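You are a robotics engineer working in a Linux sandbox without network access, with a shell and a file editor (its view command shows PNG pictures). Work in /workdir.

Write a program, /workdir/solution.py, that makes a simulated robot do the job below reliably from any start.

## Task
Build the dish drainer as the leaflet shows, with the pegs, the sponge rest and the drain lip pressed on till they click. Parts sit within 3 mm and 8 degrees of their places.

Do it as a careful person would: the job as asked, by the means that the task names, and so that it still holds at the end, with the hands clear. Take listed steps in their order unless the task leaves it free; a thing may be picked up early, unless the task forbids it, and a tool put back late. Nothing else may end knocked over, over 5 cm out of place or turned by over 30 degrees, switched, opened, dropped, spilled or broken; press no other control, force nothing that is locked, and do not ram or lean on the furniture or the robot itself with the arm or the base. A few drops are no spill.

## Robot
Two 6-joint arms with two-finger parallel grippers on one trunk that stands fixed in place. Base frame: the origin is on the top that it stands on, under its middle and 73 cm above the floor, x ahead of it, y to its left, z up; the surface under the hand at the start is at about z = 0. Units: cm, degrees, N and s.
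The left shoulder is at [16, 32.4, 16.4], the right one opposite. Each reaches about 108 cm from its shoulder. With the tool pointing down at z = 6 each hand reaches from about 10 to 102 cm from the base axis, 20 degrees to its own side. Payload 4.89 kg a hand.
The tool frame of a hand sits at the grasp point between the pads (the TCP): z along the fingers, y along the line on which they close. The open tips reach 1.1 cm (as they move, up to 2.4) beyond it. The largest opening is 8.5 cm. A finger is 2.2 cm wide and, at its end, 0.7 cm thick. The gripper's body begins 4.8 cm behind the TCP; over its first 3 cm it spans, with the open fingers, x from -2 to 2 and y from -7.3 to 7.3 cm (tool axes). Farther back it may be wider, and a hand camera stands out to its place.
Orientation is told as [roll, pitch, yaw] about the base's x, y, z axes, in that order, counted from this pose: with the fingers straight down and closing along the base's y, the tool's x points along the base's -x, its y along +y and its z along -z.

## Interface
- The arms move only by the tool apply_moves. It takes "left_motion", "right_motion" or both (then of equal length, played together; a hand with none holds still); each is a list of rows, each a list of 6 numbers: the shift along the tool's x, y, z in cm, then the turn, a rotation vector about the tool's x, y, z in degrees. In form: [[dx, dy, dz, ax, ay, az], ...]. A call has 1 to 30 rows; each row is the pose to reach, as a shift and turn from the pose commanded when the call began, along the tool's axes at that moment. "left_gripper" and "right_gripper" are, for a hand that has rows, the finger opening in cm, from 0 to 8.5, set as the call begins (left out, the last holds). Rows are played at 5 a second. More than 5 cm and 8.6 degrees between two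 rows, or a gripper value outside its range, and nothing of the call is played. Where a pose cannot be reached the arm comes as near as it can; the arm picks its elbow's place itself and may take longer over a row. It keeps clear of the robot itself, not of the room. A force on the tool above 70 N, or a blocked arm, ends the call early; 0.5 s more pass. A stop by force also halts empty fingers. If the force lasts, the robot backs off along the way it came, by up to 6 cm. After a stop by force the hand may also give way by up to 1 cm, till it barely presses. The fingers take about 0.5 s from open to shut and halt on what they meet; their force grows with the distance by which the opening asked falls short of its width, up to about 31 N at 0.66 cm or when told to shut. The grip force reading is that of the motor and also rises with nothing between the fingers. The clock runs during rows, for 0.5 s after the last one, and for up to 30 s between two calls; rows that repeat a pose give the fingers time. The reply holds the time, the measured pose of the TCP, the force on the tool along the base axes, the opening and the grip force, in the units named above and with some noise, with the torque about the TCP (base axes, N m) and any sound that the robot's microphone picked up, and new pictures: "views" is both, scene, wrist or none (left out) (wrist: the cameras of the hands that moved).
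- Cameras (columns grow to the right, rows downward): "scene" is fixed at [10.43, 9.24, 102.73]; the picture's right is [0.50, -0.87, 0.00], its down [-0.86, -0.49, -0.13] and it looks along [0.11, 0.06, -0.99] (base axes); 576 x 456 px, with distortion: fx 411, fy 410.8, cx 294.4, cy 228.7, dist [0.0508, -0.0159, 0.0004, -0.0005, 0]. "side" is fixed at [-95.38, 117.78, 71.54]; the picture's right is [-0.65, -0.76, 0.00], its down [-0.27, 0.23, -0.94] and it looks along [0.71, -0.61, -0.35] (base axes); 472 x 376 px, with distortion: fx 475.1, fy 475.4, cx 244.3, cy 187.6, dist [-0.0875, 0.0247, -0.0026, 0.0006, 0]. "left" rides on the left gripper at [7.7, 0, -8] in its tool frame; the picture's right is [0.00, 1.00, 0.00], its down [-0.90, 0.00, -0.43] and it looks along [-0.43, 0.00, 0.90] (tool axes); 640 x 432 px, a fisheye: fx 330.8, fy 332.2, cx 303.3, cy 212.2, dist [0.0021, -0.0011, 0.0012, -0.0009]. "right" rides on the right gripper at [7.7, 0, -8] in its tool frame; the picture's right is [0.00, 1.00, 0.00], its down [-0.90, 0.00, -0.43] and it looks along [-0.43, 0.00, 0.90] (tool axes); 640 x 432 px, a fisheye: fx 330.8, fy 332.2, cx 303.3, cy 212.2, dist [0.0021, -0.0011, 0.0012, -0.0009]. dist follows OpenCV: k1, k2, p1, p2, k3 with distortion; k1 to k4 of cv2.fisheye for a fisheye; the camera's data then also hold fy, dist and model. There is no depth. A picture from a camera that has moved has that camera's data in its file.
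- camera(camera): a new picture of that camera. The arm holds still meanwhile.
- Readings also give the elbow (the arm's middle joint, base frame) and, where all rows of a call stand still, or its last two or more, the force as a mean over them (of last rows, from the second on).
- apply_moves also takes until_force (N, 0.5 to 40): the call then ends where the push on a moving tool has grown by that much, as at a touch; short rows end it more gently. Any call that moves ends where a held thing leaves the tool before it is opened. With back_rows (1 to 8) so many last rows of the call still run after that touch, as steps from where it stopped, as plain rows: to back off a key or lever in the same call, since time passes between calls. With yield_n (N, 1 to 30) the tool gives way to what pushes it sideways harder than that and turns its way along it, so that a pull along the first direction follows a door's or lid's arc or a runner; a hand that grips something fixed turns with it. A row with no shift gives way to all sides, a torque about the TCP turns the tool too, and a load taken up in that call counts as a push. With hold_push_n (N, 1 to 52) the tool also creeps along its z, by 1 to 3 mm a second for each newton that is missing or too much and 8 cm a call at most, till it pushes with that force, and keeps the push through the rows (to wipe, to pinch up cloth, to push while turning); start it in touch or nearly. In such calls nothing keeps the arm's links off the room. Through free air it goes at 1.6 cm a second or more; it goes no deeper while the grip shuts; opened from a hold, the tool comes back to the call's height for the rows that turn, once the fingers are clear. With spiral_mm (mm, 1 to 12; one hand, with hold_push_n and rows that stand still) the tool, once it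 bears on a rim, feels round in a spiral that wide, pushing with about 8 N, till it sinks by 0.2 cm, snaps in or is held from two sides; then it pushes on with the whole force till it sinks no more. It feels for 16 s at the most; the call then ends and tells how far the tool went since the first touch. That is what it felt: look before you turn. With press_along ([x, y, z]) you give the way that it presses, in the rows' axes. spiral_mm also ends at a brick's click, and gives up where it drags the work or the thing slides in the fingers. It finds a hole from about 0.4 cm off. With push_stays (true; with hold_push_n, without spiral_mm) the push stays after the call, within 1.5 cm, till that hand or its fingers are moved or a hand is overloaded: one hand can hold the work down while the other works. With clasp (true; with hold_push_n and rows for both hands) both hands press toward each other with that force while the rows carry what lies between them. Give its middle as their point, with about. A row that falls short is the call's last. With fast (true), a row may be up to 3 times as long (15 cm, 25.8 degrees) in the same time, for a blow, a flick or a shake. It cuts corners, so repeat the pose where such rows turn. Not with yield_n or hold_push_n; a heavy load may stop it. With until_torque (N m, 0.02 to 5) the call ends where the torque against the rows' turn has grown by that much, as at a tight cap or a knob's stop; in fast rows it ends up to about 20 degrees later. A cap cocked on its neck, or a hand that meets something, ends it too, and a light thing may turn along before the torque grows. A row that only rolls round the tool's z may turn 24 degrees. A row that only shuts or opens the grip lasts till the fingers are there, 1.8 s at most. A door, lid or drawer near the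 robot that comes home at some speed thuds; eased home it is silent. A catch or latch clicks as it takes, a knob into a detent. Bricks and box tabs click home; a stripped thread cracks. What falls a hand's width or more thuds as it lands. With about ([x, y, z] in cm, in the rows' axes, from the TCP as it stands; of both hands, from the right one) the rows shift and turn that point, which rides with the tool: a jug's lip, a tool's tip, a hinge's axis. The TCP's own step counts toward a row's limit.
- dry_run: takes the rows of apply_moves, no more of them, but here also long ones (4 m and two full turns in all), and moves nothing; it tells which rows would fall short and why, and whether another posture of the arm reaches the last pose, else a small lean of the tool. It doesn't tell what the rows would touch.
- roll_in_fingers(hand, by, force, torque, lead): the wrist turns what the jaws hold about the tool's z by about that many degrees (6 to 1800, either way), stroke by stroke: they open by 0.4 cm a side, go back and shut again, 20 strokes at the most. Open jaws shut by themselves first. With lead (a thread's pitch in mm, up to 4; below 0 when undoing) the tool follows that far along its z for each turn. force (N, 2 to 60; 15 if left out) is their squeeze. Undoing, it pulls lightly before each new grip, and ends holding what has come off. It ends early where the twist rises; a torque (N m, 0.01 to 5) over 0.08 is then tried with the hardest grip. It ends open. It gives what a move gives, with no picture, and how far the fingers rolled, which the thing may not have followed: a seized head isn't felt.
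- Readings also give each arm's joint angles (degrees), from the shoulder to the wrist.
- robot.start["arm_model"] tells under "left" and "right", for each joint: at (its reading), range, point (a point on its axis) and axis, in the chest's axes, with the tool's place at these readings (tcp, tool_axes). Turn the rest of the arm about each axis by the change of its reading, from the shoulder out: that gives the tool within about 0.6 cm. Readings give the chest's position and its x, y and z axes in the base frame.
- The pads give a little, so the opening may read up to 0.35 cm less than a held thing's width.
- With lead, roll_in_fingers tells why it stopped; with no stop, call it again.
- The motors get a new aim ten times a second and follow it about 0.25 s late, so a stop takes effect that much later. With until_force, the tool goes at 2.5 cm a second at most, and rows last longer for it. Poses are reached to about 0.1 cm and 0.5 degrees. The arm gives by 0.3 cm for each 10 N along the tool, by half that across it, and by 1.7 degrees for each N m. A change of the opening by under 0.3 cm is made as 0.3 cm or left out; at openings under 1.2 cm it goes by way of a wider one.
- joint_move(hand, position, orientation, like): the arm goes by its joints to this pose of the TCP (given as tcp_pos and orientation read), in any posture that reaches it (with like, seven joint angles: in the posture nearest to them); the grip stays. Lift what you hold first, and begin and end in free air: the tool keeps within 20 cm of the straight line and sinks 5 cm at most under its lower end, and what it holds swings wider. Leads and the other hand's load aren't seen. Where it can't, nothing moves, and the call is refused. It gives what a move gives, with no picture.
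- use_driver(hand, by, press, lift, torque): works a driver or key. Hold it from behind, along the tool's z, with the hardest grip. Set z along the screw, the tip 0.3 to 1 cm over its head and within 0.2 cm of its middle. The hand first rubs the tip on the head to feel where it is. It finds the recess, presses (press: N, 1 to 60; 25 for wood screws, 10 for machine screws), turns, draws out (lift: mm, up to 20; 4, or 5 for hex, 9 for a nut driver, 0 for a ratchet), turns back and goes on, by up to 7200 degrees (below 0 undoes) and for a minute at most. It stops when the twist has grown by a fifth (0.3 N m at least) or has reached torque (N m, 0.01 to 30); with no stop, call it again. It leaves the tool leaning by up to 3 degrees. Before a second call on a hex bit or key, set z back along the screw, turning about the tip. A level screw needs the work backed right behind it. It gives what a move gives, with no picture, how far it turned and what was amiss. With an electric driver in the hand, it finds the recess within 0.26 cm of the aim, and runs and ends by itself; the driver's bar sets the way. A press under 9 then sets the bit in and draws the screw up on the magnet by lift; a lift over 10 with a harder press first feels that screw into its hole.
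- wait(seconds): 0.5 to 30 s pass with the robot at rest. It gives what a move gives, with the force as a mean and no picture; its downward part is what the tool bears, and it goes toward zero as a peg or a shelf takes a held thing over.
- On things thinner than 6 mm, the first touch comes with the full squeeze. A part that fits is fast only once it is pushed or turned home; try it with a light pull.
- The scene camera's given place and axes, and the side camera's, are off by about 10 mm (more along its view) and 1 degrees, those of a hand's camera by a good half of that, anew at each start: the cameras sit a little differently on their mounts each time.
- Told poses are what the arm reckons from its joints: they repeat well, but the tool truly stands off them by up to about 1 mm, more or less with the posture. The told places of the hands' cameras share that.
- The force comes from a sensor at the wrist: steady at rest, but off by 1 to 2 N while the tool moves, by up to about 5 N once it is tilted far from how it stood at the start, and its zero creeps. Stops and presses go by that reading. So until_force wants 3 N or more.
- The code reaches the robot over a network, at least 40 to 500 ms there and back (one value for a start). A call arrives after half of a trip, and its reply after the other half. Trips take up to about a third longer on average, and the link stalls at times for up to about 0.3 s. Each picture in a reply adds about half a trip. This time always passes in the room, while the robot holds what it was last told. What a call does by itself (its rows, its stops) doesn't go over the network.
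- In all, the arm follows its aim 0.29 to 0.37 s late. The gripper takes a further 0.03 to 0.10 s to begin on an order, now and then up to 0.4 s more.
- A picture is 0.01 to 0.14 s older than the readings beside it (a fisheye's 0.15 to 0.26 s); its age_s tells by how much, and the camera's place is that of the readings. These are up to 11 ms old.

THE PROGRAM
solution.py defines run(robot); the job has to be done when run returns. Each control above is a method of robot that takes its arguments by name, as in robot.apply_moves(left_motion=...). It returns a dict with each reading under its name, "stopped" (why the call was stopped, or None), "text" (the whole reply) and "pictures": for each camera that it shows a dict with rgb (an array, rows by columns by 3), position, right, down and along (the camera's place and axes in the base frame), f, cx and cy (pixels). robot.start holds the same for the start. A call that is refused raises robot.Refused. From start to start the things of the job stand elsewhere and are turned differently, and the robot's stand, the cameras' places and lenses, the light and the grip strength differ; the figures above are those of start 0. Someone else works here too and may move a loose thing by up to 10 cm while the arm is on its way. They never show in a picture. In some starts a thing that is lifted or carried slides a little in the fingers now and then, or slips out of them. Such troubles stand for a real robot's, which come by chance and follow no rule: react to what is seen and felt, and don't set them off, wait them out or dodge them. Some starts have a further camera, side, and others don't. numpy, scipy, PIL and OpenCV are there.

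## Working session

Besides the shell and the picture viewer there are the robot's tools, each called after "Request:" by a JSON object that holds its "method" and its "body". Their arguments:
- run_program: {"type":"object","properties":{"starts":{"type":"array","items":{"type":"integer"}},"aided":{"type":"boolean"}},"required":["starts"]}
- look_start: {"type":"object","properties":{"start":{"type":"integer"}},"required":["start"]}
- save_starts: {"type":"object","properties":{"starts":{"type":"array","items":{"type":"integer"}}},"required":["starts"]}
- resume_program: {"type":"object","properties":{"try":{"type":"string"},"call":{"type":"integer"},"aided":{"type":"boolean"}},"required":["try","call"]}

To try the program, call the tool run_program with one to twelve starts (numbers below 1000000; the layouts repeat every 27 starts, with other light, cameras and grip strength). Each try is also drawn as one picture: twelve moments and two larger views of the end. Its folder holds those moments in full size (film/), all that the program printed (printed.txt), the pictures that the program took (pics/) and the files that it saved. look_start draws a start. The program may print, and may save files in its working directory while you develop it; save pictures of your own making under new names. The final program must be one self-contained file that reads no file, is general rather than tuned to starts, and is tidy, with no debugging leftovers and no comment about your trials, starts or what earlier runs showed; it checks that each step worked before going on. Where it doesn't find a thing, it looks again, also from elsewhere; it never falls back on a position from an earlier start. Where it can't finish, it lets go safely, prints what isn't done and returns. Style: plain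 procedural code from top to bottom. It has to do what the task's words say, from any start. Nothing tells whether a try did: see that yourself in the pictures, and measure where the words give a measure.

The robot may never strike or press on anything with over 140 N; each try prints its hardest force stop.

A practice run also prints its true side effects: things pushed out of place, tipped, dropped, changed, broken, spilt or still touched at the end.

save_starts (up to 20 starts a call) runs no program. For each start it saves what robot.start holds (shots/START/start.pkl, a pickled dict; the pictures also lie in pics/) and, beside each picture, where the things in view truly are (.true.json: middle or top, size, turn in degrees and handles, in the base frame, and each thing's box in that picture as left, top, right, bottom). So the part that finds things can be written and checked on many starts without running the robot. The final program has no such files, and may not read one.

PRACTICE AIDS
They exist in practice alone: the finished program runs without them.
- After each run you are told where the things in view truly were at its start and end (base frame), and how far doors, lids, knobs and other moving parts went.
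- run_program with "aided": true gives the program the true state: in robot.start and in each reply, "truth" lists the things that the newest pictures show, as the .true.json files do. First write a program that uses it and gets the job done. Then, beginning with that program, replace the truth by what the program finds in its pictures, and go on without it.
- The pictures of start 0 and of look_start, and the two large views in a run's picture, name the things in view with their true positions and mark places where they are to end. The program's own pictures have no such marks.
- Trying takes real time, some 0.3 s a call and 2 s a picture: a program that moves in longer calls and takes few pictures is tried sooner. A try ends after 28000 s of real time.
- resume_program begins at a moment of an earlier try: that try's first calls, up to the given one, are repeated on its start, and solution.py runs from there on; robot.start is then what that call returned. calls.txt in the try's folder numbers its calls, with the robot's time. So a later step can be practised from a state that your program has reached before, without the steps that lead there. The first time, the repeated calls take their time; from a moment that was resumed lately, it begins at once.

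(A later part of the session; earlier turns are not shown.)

```bash
cd /workdir && ls runs/034_start100 runs/034_start100/film | head -40 && cat runs/034_start100/printed.txt && cat src/b_shapes.py && cat cl.py && grep -n "FITS =" -A12 src/*.py | head -30
```

```text
runs/034_start100:
calls.txt
film
film.png
pics
printed.txt
solution.py

runs/034_start100/film:
00_0s.png
01_24s.png
02_74s.png
03_101s.png
04_135s.png
05_230s.png
06_365s.png
07_466s.png
08_575s.png
09_712s.png
10_880s.png
11_1032s.png
The dish drainer is built.


# ---------------------------------------------------------------- the kit
# Each part's frame has its origin under its middle, z up.

HOOP_HOLES = [(u, v) for u in (-13.8, -10.4, -7.0, -3.6) for v in (5.7, -2.7)]
PEG_HOLES = [(u, v) for u in (0.3, 5.8) for v in (4.5, -4.0)]
LOOSE = ("pack", "holder", "rest", "lip", "stand")
# The parts that come standing in a block.
HOMES = {f"{kind} {number}": {"on": "pack", "pose": level(x, y, 0.4)}
         for kind, y in (("hoop", -9), ("peg", 0)) for number, x in enumerate((-5.4, -1.8, 1.8, 5.4), 1)}
HOMES["divider"] = {"on": "stand", "pose": level(0, 0, 0.4)}


def base_shape():
    holes = [ring(u, v, 2, 0.31, count=8) for u, v in HOOP_HOLES] + [ring(u, v, 2, 0.61) for u, v in PEG_HOLES]
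    return shape(holes + [rim(0, 0, 2, 16, 9, step=1.0), rim(12.2, 4.8, 2.87, 2.88, 2.88, step=1.0)], [box(0, 0, 16, 9, 0, 2)])


def lip_shape():
    edges = [line((-2.3, y, z), (2.3, y, z)) for y, z in ((2.83, 0.85), (0.64, 0.85), (-2.83, 0.3), (2.83, 0), (-2.83, 0))]
    for side in (1, -1):
        edges += [line((side * x, -2.7, z), (side * x, 2.7, z)) for x, z in ((2.7, 1.58), (2.4, 1.58), (2.7, 0))]
        edges.append(ring(side * 1.7, 1.73, 0.85, 0.45, count=16))
    walls = [box(side * 2.55, 0, 0.15, 2.83, 0, 1.58) for side in (1, -1)]
    return shape(edges + [posts(2.7, 2.83, 0.1, 1.5)], walls + [box(0, 1.73, 2.7, 1.1, 0, 0.85), box(0, 0, 2.7, 2.83, 0, 0.3)])


def rest_shape():
    feet = [ring(0, y, 0, 0.6, count=14) for y in (2, -2)]
    return shape(feet + [rim(0, 0, 2.68, 2.78, 3.68, 0.75), rim(0, 0, 2.68, 2.55, 3.45, 0.6), rim(0, 0, 1.0, 2.78, 3.68, 0.75)],
                 [box(0, 0, 2.78, 3.68, 1.0, 2.68)])


def holder_shape():
    return shape([rim(0, 0, 8.48, 2.77, 2.77), rim(0, 0, 8.48, 2.53, 2.53), rim(0, 0, 0, 2.77, 2.77), posts(2.77, 2.77, 0.2, 8.3)],
                 [box(0, 0, 2.77, 2.77, 0, 8.48)])


def divider_shape():
    corners = [(-2.42, 0), (-2.42, 8.05), (-1.2, 10), (1.2, 10), (2.42, 8.05), (2.42, 0), (-2.42, 0)]
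    edges = [line((x, *a), (x, *b)) for x in (0.18, -0.18) for a, b in zip(corners, corners[1:])]
    return shape(edges, [box(0, 0, 0.18, 2.42, 0, 8.05), box(0, 0, 0.18, 1.8, 8, 9), box(0, 0, 0.18, 1.2, 8, 10)])


def hoop_shape():
    bend = [(0, 2.4 + 1.8 * np.cos(a), 6.8 + 1.8 * np.sin(a)) for a in np.linspace(0, np.pi / 2, 5)]
    half = np.array([(0, 4.2, 0)] + bend)
    wire = np.r_[half, half[::-1] * (1, -1, 1)]
    tips = [ring(0, y, 0, 0.28, 1, count=8) for y in (4.2, -4.2)]
    return shape([rod(a, b, 0.28, 0.5) for a, b in zip(wire, wire[1:])] + tips,
                 [box(0, 0, 0.22, 3, 8.38, 8.82)] + [box(0, y, 0.22, 0.22, 0, 7.4) for y in (4.2, -4.2)])


def peg_shape():
    return shape([rod((0, 0, 0.2), (0, 0, 10), 0.59, 0.5), rod((0, 0, 10.3), (0, 0, 11.4), 0.77, 0.2),
                  ring(0, 0, 10.2, 0.77, 1, 16), ring(0, 0, 11.52, 0.77, -1, 16), ring(0, 0, 0, 0.59, 1)],
                 [box(0, 0, 0.62, 0.62, 10.2, 11.5)])


def joined(members):
    """One shape from (shape, offset) pairs."""
    return shape([model["edges"] + np.r_[offset, np.zeros(7)] for model, offset in members],
                 [solid + offset for model, offset in members for solid in model["solids"]])


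def block_shape(y, half_x, half_y, height):
    return shape([rim(0, y, z, half_x, half_y, step=0.6) for z in (0, height)], [box(0, y, half_x, half_y, 0, height)])


def leaflet_shape():
    corners = [(-21, -9.65, 0), (21, -9.65, 0), (21, 5.5, 26.4), (-21, 5.5, 26.4), (-21, -9.65, 0)]
    return shape([line(a, b, step=1.0) for a, b in zip(corners, corners[1:])])


SHAPES = {"base": base_shape(), "lip": lip_shape(), "rest": rest_shape(), "holder": holder_shape(),
          "divider": divider_shape(), "hoop": hoop_shape(), "peg": peg_shape(), "leaflet": leaflet_shape(),
          "pack": block_shape(-6.4, 7.5, 8.35, 3.18), "stand": block_shape(0, 2.5, 3.2, 2.4)}

# Boxes that a hand has to keep out of.
BULK = {"base": [box(0, 0, 16, 9, 0, 2), box(12.2, 4.8, 3.2, 3.2, 2, 2.9)], "lip": [box(0, 0, 2.7, 2.85, 0, 1.6)],
        "rest": [box(0, 0, 2.8, 3.7, 0, 2.7)], "holder": [box(0, 0, 2.8, 2.8, 0, 8.5)],
        "divider": [box(0, 0, 0.2, half, 0, top) for half, top in ((1.8, 10), (2.45, 9))], "peg": [box(0, 0, 0.7, 0.7, 0, 11.8)],
        "hoop": [box(0, 0, 0.3, half, 0, top) for half, top in ((2.9, 8.88), (3.6, 8.6), (4.1, 8.1), (4.5, 7.4))],
        "pack": SHAPES["pack"]["solids"], "stand": SHAPES["stand"]["solids"],
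        "leaflet": [box(0, 0.76 * k + 0.15, 21, 9.5 - 0.76 * k, 0, 2.65 * k + 2.65) for k in range(10)]}


def fingertip(gap):
    """How far the finger tips reach beyond the TCP at this opening."""
    return np.sqrt(5.75 ** 2 - (gap / 2 - 0.55) ** 2) - 3.3


def gripper_solids(gap):
    tip, half = fingertip(gap), gap / 2
    solids = [box(0, 0, 3.8, 4.3, -17, -6.8)]
    for side in (1, -1):
        solids += [box(0, side * (half + 0.4), 1.15, 0.45, tip - 3.8, tip + 0.05),
                   box(0, side * (half + 0.8), 1.2, 0.8, tip - 3.8, tip - 1.7),
                   box(0, side * (half + 1.6), 2.0, 1.65, -9.4, tip - 3.7)]
    return solids
from show import *
import json
def cview(f):
    d=json.load(open(f[:-3]+'json')); C=np.eye(4); C[:3]=np.array([d[k] for k in('right','down','along','position')],float).T; C=frame(C[:3,3],as_row(C)[3:])
    v=make_view(dict(d,rgb=cv2.imread(f)[...,::-1]),C@inverse(NOMINAL),NOMINAL); v['hand']=f.split('_')[-1][:-4]; v['hidden']=[(v['tool'],gripper_solids(8.5))]; v['call']=int(f.split('/')[-1][:3]); return v
def cviews(run,a,b): return [cview(f) for f in sorted(glob.glob(f'/workdir/runs/{run}/pics/*.png')) if f.endswith(('left.png','right.png')) and a<=int(f.split('/')[-1][:3])<=b]
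def tp(s,n):
    try: return true_pose(s,n)
    except KeyError: return None
def cjob(s,names):
    job={'things':{n:{'on':None,'pose':tp(s,n) if n in names else None} for n in ('base','leaflet')+LOOSE}}; job['things'].update({n:dict(h) for n,h in HOMES.items()}); return job
src/g_job.py:24:FITS = {"lip": (0.85, 28, (0,)), "rest": (0.85, 28, (0, 180)), "holder": (0.87, 10, (0, 180)),
src/g_job.py-25-        "divider": (8.2, 10, (0, 180)), "hoop": (1.45, 10, (0, 180)), "peg": (1.4, 14, range(0, 360, 30))}
src/g_job.py-26-SEATS = {"lip": [(-8.7, -9.13, 2)], "rest": [(12.3, -4.5, 2)], "holder": [(12.2, 4.8, 2)], "divider": [(12.2, 4.8, 2.3)],
src/g_job.py-27-         "hoop": [(u, 1.5, 0.55) for u, _ in HOOP_HOLES[::2]], "peg": [(u, v, 0.6) for u, v in PEG_HOLES]}
src/g_job.py-28-LIFT, HOVER = 5, 6
src/g_job.py-29-
src/g_job.py-30-
src/g_job.py-31-def grip_of(pose, lean, width):
src/g_job.py-32-    return {"pose": pose, "lean": lean, "width": width, "open": min(width + 1.5, 8.5)}
src/g_job.py-33-
src/g_job.py-34-
src/g_job.py-35-def grips(choices, most_lean):
src/g_job.py-36-    """The ways to hold a standing part: the tool's pose in the part's frame, its lean, and the openings."""
```

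View /workdir/runs/034_start108/film.png

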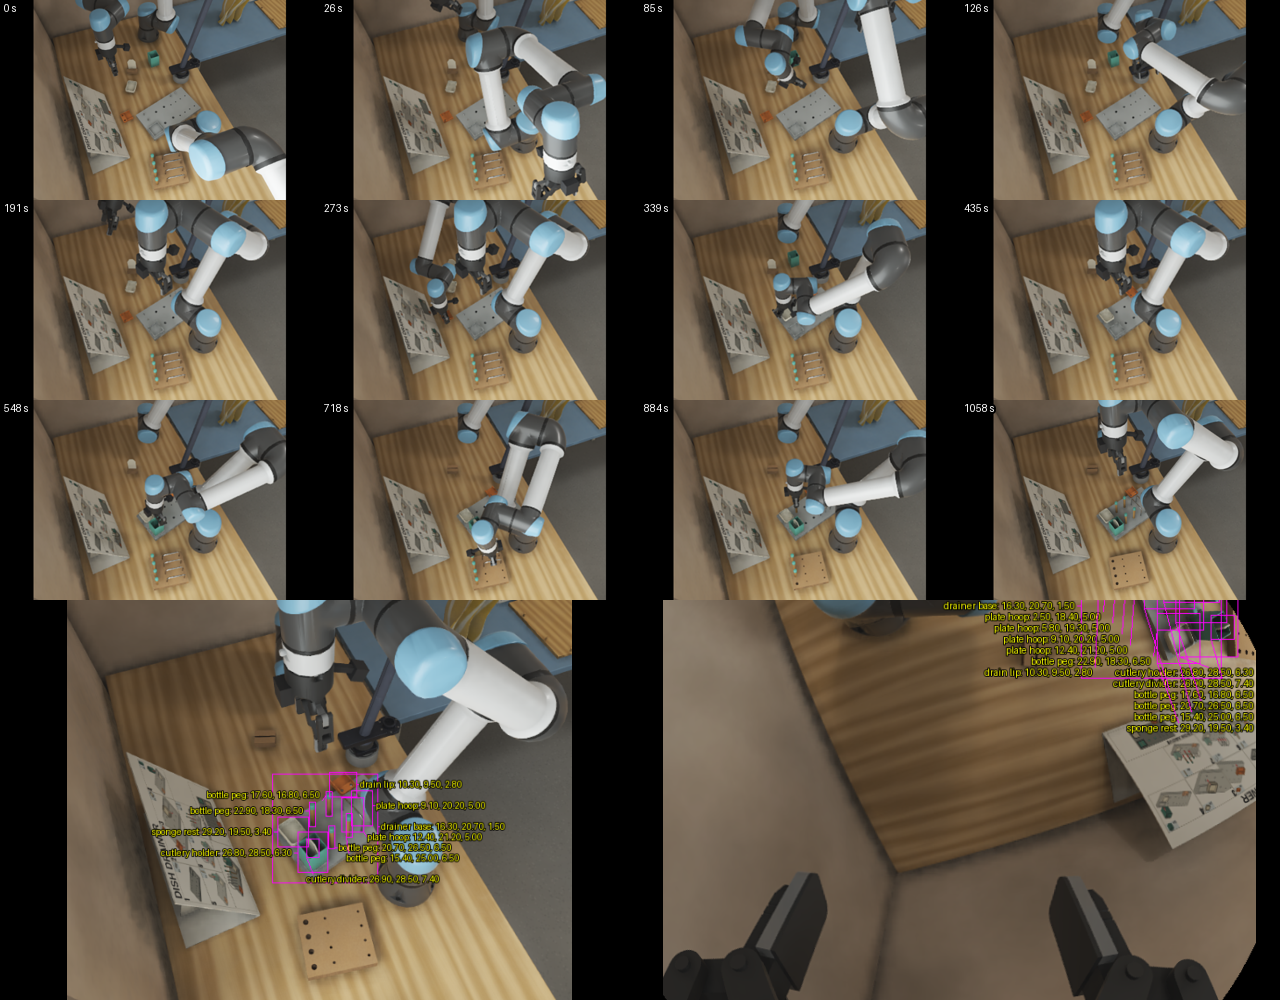

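```bash
cd /workdir && cat > ends34.txt <<'E'
100 base 19.5 5.2 1.5 77|hoop 16.5 -1.3 5.0 -103|hoop 17.3 2.1 5.0 -103|hoop 15.7 -4.6 5.0 -103|hoop 14.9 -7.9 5.0 -103|holder 17.5 18.2 6.3 -103|divider 17.6 18.2 7.4 77|peg 23.5 4.6 6.5 0|peg 24.7 10.0 6.5 0|peg 15.2 6.5 6.5 0|peg 16.5 11.9 6.5 0|rest 26.6 16.1 3.4 76|lip 26.5 -5.3 2.8 77
101 base 27.3 9.5 1.5 0|hoop 23.7 11.0 5.0 -179|hoop 20.3 11.0 5.0 -180|hoop 16.9 10.9 5.0 0|hoop 13.5 10.8 5.0 -180|holder 39.5 14.3 6.3 0|divider 39.5 14.3 7.4 0|peg 33.2 5.5 6.5 0|peg 27.7 5.4 6.5 0|peg 33.1 13.9 6.5 0|peg 27.6 13.9 6.5 0|rest 39.5 5.1 3.4 1|lip 18.7 0.1 2.8 0
102 base 19.8 -5.1 1.5 103|hoop 19.2 -8.9 5.0 -77|hoop 19.9 -12.3 5.0 -77|hoop 20.6 -15.6 5.0 102|hoop 21.4 -18.9 5.0 103|holder 12.4 5.6 6.3 -77|divider 12.3 5.7 7.4 -77|peg 22.5 1.3 6.5 0|peg 14.1 -0.5 6.5 0|peg 23.7 -4.0 6.5 0|peg 15.3 -6.0 6.5 0|rest 21.5 7.8 3.4 -77|lip 30.8 -11.6 2.8 103
103 base 26.8 16.6 1.5 -151|hoop 39.6 22.0 5.0 -151|hoop 36.6 20.3 5.0 -151|hoop 33.7 18.7 5.0 -151|hoop 30.7 17.0 5.0 -150|holder 18.5 6.4 6.3 29|divider 18.5 6.4 7.4 29|peg 28.8 12.5 6.5 0|peg 24.0 9.8 6.5 0|peg 24.7 19.9 6.5 0|peg 19.9 17.1 6.5 0|rest 14.0 14.5 3.4 29|lip 29.9 28.9 2.8 -151
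104 base 25.7 0.9 1.5 -141|hoop 29.4 2.1 5.0 -141|hoop 32.1 4.2 5.0 -141|hoop 37.4 8.6 5.0 -141|hoop 34.7 6.4 5.0 -141|holder 19.3 -10.4 6.3 -140|divider 19.3 -10.4 7.4 -141|peg 28.3 -2.7 6.5 0|peg 18.7 0.3 6.5 0|peg 22.9 3.8 6.5 0|peg 24.1 -6.2 6.5 0|rest 13.4 -3.3 3.4 40|lip 26.5 13.6 2.8 -141
105 base 24.1 6.7 1.5 180|hoop 37.9 5.0 5.0 180|hoop 34.4 5.0 5.0 180|hoop 31.0 5.1 5.0 180|hoop 27.6 5.1 5.0 180|holder 11.9 1.9 6.3 180|divider 11.9 1.9 7.4 0|peg 23.8 2.1 6.5 0|peg 18.2 2.2 6.5 0|peg 23.8 10.6 6.5 0|peg 18.3 10.7 6.5 0|rest 11.9 11.2 3.4 180|lip 32.8 15.8 2.8 179
106 base 26.6 -5.3 1.5 -71|hoop 26.9 -1.4 5.0 109|hoop 25.7 1.8 5.0 109|hoop 24.7 5.0 5.0 109|hoop 23.6 8.3 5.0 -71|holder 35.1 -15.2 6.3 -71|divider 35.1 -15.2 7.4 -71|peg 31.0 -4.2 6.5 0|peg 32.8 -9.4 6.5 0|peg 23.0 -6.9 6.5 0|peg 24.8 -12.1 6.5 0|rest 26.3 -18.3 3.4 110|lip 15.1 -0.1 2.8 -72
107 base 35.8 -6.0 1.5 69|hoop 33.2 -8.8 5.0 -111|hoop 31.9 -12.0 5.0 -111|hoop 30.7 -15.2 5.0 -111|hoop 29.6 -18.3 5.0 -111|holder 35.7 7.1 6.3 69|divider 35.7 7.2 7.4 -111|peg 41.7 -2.1 6.5 0|peg 33.8 1.0 6.5 0|peg 39.7 -7.2 6.5 0|peg 31.8 -4.1 6.5 0|rest 44.4 3.8 3.4 -111|lip 41.4 -17.4 2.8 69
108 base 16.3 20.7 1.5 15|hoop 2.5 18.4 5.0 -165|hoop 5.8 19.3 5.0 -165|hoop 9.1 20.2 5.0 -165|hoop 12.4 21.2 5.0 -165|holder 26.8 28.5 6.3 -165|divider 26.9 28.5 7.4 15|peg 22.9 18.3 6.5 0|peg 17.6 16.8 6.5 0|peg 20.7 26.5 6.5 0|peg 15.4 25.0 6.5 0|rest 29.2 19.5 3.4 -164|lip 10.3 9.5 2.8 15
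109 base 31.9 15.8 1.5 -89|hoop 33.4 19.4 5.0 -89|hoop 33.3 22.8 5.0 -89|hoop 33.3 26.2 5.0 -89|hoop 33.2 29.6 5.0 -89|holder 36.8 3.6 6.3 91|divider 36.8 3.6 7.4 -89|peg 36.5 10.0 6.5 0|peg 36.4 15.5 6.5 0|peg 28.0 9.9 6.5 0|peg 27.9 15.4 6.5 0|rest 27.5 3.5 3.4 -89|lip 22.5 24.4 2.8 -90
110 base 30.2 -29.1 1.5 -41|hoop 28.5 -25.6 5.0 -41|hoop 20.8 -18.9 5.0 -41|hoop 25.9 -23.3 5.0 -41|hoop 23.3 -21.1 5.0 -41|holder 42.7 -33.4 6.3 -41|divider 42.6 -33.4 7.4 -41|peg 37.6 -29.5 6.5 0|peg 33.4 -25.9 6.5 0|peg 32.0 -36.0 6.5 0|peg 27.9 -32.3 6.5 0|rest 36.5 -40.5 3.4 139|lip 17.6 -30.3 2.8 -41
111 base 32.3 -17.6 1.5 -84|hoop 32.5 -3.8 5.0 -84|hoop 32.8 -7.2 5.0 -84|hoop 33.1 -10.5 5.0 -85|hoop 33.5 -13.9 5.0 -84|holder 38.3 -29.2 6.3 96|divider 38.3 -29.3 7.4 -84|peg 36.9 -17.5 6.5 0|peg 37.5 -22.9 6.5 0|peg 28.4 -18.4 6.5 0|peg 29.0 -23.8 6.5 0|rest 29.1 -30.2 3.4 96|lip 22.2 -9.9 2.8 -84
E
cat > chk.py <<'E'
import sys,numpy as np
from scipy.optimize import minimize_scalar
SE={"lip":[(-8.7,-9.13,2.8)],"rest":[(12.3,-4.5,3.35)],"holder":[(12.2,4.8,6.25)],"divider":[(12.2,4.8,7.35)],"hoop":[(u,1.5,5.0) for u in(-13.8,-10.4,-7,-3.6)],"peg":[(u,v,6.5) for u in(.3,5.8) for v in(4.5,-4)]}
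for l in open(sys.argv[1]):
    s,r=l.split(' ',1); it=[x.split() for x in r.split('|')]; b=np.array(it[0][1:],float)
    def ev(yaw):
        c,n=np.cos(np.radians(yaw)),np.sin(np.radians(yaw)); out=[]
        for k,*v in it[1:]:
            v=np.array(v,float); d=v[:2]-b[:2]; p=np.array([c*d[0]+n*d[1],-n*d[0]+c*d[1],v[2]])
            e=np.linalg.norm(p-np.array(SE[k]),axis=1); m=360 if k=='lip' else 180
            out.append((k,e.argmin(),e.min(),0 if k=='peg' else abs((v[3]-b[3]+m/2)%m-m/2)))
        return out
    y=minimize_scalar(lambda y:sum(o[2]**2 for o in ev(y)),bounds=(b[3]-.5,b[3]+.5),method='bounded').x
    o=ev(y); print(s,'seats filled',len({(a,i) for a,i,_,_ in o}),'worst %.1f mm'%(10*max(x[2] for x in o)),max(o,key=lambda x:x[2])[0],'worst turn',max(x[3] for x in o))
E
python chk.py ends34.txt; head -5 runs/034_start100/calls.txt; for s in 100 101 102 103 104 105 106 107 108 109 110 111; do echo $s $(grep -ci "click" runs/034_start$s/calls.txt) $(grep -ci "thud" runs/034_start$s/calls.txt) $(grep -ci "left the" runs/034_start$s/calls.txt); done
```

```text
100 seats filled 12 worst 1.0 mm rest worst turn 1.0
101 seats filled 12 worst 2.1 mm lip worst turn 1.0
102 seats filled 12 worst 1.9 mm peg worst turn 1.0
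103 seats filled 12 worst 1.9 mm peg worst turn 1.0
104 seats filled 12 worst 1.8 mm lip worst turn 1.0
105 seats filled 12 worst 1.6 mm hoop worst turn 1.0
106 seats filled 12 worst 1.2 mm rest worst turn 1.0
107 seats filled 12 worst 1.8 mm lip worst turn 0.0
108 seats filled 12 worst 1.8 mm rest worst turn 1.0
109 seats filled 12 worst 1.7 mm lip worst turn 1.0
110 seats filled 12 worst 1.5 mm holder worst turn 0.0
111 seats filled 12 worst 1.4 mm lip worst turn 1.0
1 3.3 s apply_moves
2 4.6 s apply_moves
3 7.7 s apply_moves
4 9.0 s apply_moves
5 12.8 s apply_moves
100 0 0 0
101 0 0 0
102 0 0 0
103 0 0 0
104 0 0 0
105 0 0 0
106 0 0 0
107 0 0 0
108 0 0 0
109 0 0 0
110 0 0 0
111 0 0 0
```

```bash
cd /workdir && ls runs/034_start100/pics | head -8; cat runs/034_start100/pics/$(ls runs/034_start100/pics | grep json | sed -n 10p); for s in 100 101 102 103 104 105 106 107 108 109 110 111; do echo $s $(ls runs/034_start$s/pics/*.png | wc -l) $(awk '{print $4}' runs/034_start$s/calls.txt | sort | uniq -c | tr '\n' ' '); done; cat src/e_robot.py | sed -n 1,140p
```

```text
000_left.json
000_left.png
000_right.json
000_right.png
000_scene.json
000_scene.png
000_side.json
000_side.png
{"position": [25.39, -21.84, 53.89], "right": [-0.3006, 0.9538, -0.0], "down": [0.6038, 0.1903, 0.7741], "along": [0.7383, 0.2327, -0.633], "f": 330.8, "cx": 303.3, "cy": 212.2, "fy": 332.2, "dist": [0.0021, -0.0011, 0.0012, -0.0009], "model": "fisheye", "age_s": 0.211}100 99 306 apply_moves 13 dry_run
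101 87 306 apply_moves 15 dry_run
102 85 276 apply_moves 12 dry_run
103 88 292 apply_moves 13 dry_run
104 86 277 apply_moves 12 dry_run
105 89 287 apply_moves 14 dry_run
106 87 274 apply_moves 12 dry_run
107 91 295 apply_moves 12 dry_run
108 100 322 apply_moves 15 dry_run
109 90 304 apply_moves 13 dry_run
110 85 279 apply_moves 12 dry_run
111 85 278 apply_moves 12 dry_run


# ---------------------------------------------------------------- what is where

class Trouble(Exception):
    """A step did not go as planned."""


class Lost(Trouble):
    """A thing was sought everywhere in vain."""


def tool_pose(job, hand):
    pose = frame(job["last"][hand + "_tcp_pos"])
    pose[:3, :3] = Rotation.from_euler("xyz", job["last"][hand + "_orientation"], degrees=True).as_matrix()
    return pose @ DOWN


def gap_of(job, hand):
    return min(max(job["last"][hand + "_finger_gap"], 0), 8.5)


def kind_of(name):
    return name.split()[0]


def carrier_of(job, name):
    """The thing that a part stands in, or the part itself."""
    return job["things"][name]["on"] or name


def riders(job, name):
    return [other for other, thing in job["things"].items() if thing["on"] == name]


def located(job):
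    """The things whose places are known."""
    return [name for name in job["things"] if job["things"][carrier_of(job, name)]["pose"] is not None]


def place_of(job, name):
    thing = job["things"][name]
    return place_of(job, thing["on"]) @ thing["pose"] if thing["on"] else thing["pose"]


def obstacles(job, without=()):
    """The mast, the things, the walls behind and beside the leaflet, and the odds and ends to the left of the pack."""
    known = located(job)
    x, y = place_of(job, "leaflet")[:2, 3] if "leaflet" in known else (0, 50)
    room = MAST + [box(max(70, x + 11) + 100, 0, 100, 300, 0, 120), box(0, min(-60, y - 74) - 100, 300, 100, 0, 120),
                   box(36, place_of(job, "pack")[1, 3] + 51 if "pack" in known else 55, 11, 30, 0, 15)]
    room += [box(60, 0, 17, 60, 0, 28)] * ("leaflet" not in known)
    return [(np.eye(4), room)] + [(place_of(job, name), BULK[kind_of(name)]) for name in known if name not in without]


def holding(job, hand):
    return job["held"] is not None and job["held"]["hand"] == hand


def held_place(job):
    return tool_pose(job, job["held"]["hand"]) @ job["held"]["pose"]


def part_balls(name, pose):
    """Small balls along the edges of a part."""
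    edges = SHAPES[kind_of(name)]["edges"]
    points = moved(pose, edges[::len(edges) // 50 + 1, :3])
    return np.c_[points, np.full(len(points), 0.4)]


def load_of(job, hand):
    return part_balls(job["held"]["name"], job["held"]["pose"]) if holding(job, hand) else NO_LOAD


# ---------------------------------------------------------------- moving and looking

def rows_for(job, hand, poses):
    """The rows that lead through the poses; their turns run on past half a circle."""
    back, rows = inverse(tool_pose(job, hand)), [np.zeros(6)]
    for pose in poses:
        row = as_row(back @ pose)
        if np.linalg.norm(row[3:] - rows[-1][3:]) > 180:
            row[3:] -= 360 * unit(row[3:])
        rows.append(row)
    return np.array(rows[1:]).tolist()


def play(job, hand, poses, gap=None, **options):
    """Move through the poses; returns why the robot stopped early, or None."""
    if gap is not None:
        options[hand + "_gripper"] = float(gap)
    for first in range(0, max(len(poses) - 1, 1), 29):
        if first and distance_between(tool_pose(job, hand), poses[first]) > 1:
            return "out of reach"
        options[hand + "_motion"] = rows_for(job, hand, poses[first:first + 30])
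        job["last"], job["busy"] = job["robot"].apply_moves(**options), hand
        job["heard"] += str(job["last"].get("heard", ""))
        held, stopped = job["held"], job["last"]["stopped"]
        if held and gap_of(job, held["hand"]) < max(held["width"] / 2, held["width"] - 1):
            passed = np.argmin([distance_between(pose, tool_pose(job, hand)) for pose in poses])
            tool = poses[max(passed - 2, 0)] if hand == held["hand"] else tool_pose(job, held["hand"])
            job["held"], job["missed at"] = None, moved(tool @ held["pose"], SHAPES[kind_of(held["name"])]["middle"])
            raise Trouble(f"the {held['name']} slipped out of the fingers")
        if stopped:
            return stopped
    return None


def follow(job, hand, poses, gap=None):
    """Move through the poses and make sure that the last one is reached."""
    stopped = play(job, hand, poses, gap)
    miss = as_row(inverse(poses[-1]) @ tool_pose(job, hand))
    if stopped or np.linalg.norm(miss[:3]) > 1 or np.linalg.norm(miss[3:]) > 3:
        raise Trouble(f"the {hand} hand did not get through: {stopped or 'out of reach'}")


def glide(job, hand, end, step=1.5):
    follow(job, hand, straight(tool_pose(job, hand), end, step) + [end] * 2)


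def rise(job, hand, height):
    end = raised(tool_pose(job, hand), height)
    play(job, hand, straight(tool_pose(job, hand), end, 1.5) + [end])


def lowered(job, hand, goal, force=4, step=0.25):
    """Go down to the pose slowly; tells whether something was touched on the way."""
    return bool(play(job, hand, straight(tool_pose(job, hand), goal, step) + [goal] * 2, until_force=force))


def press(job, hand, force, rows=8, **options):
    """Push straight down with this force."""
    tool = tool_pose(job, hand)
    return play(job, hand, [tool] * rows, hold_push_n=force, press_along=(-tool[2, :3]).tolist(), **options)


def set_fingers(job, hand, gap):
    if play(job, hand, [tool_pose(job, hand)] * 3, gap):
        play(job, hand, [tool_pose(job, hand)] * 3, gap)
```

View /workdir/runs/034_start100/film.png

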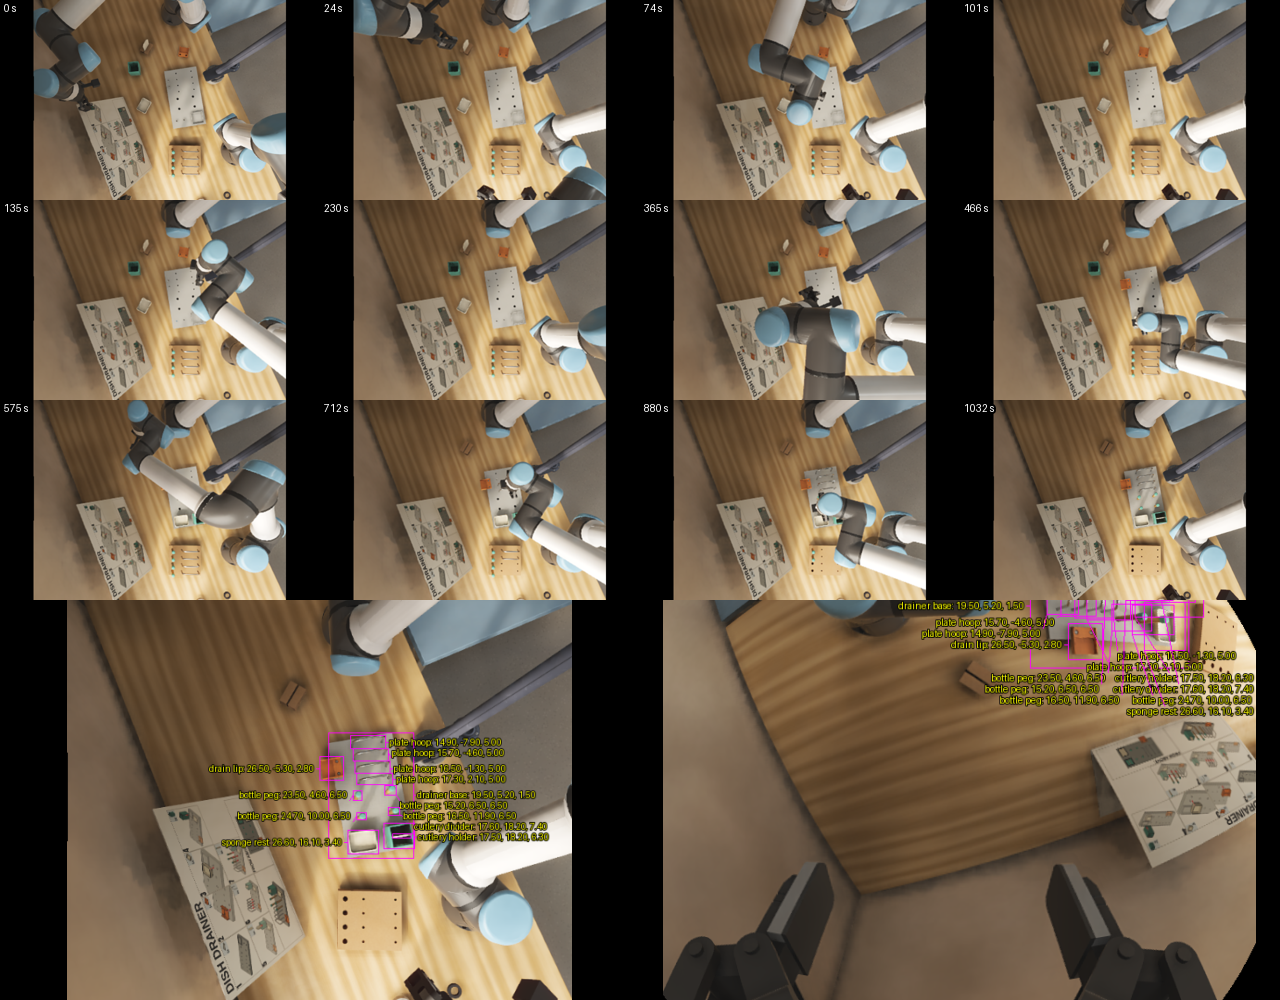

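```bash
cd /workdir && python - <<'E'
import glob,cv2,numpy as np
for s in (100,108):
    fs=[f for f in sorted(glob.glob(f'runs/034_start{s}/pics/*.png')) if f.endswith(('left.png','right.png'))]
    ims=[]
    for f in fs:
        im=cv2.resize(cv2.imread(f),(200,135),interpolation=cv2.INTER_AREA); cv2.putText(im,f.split('/')[-1][:5],(2,12),0,0.45,(0,255,255),1); ims.append(im)
    ims+=[0*ims[0]]*(-len(ims)%10)
    cv2.imwrite(f'v/m{s}.png',np.vstack([np.hstack(ims[i:i+10]) for i in range(0,len(ims),10)]))
E
```

```text
(no output)
```

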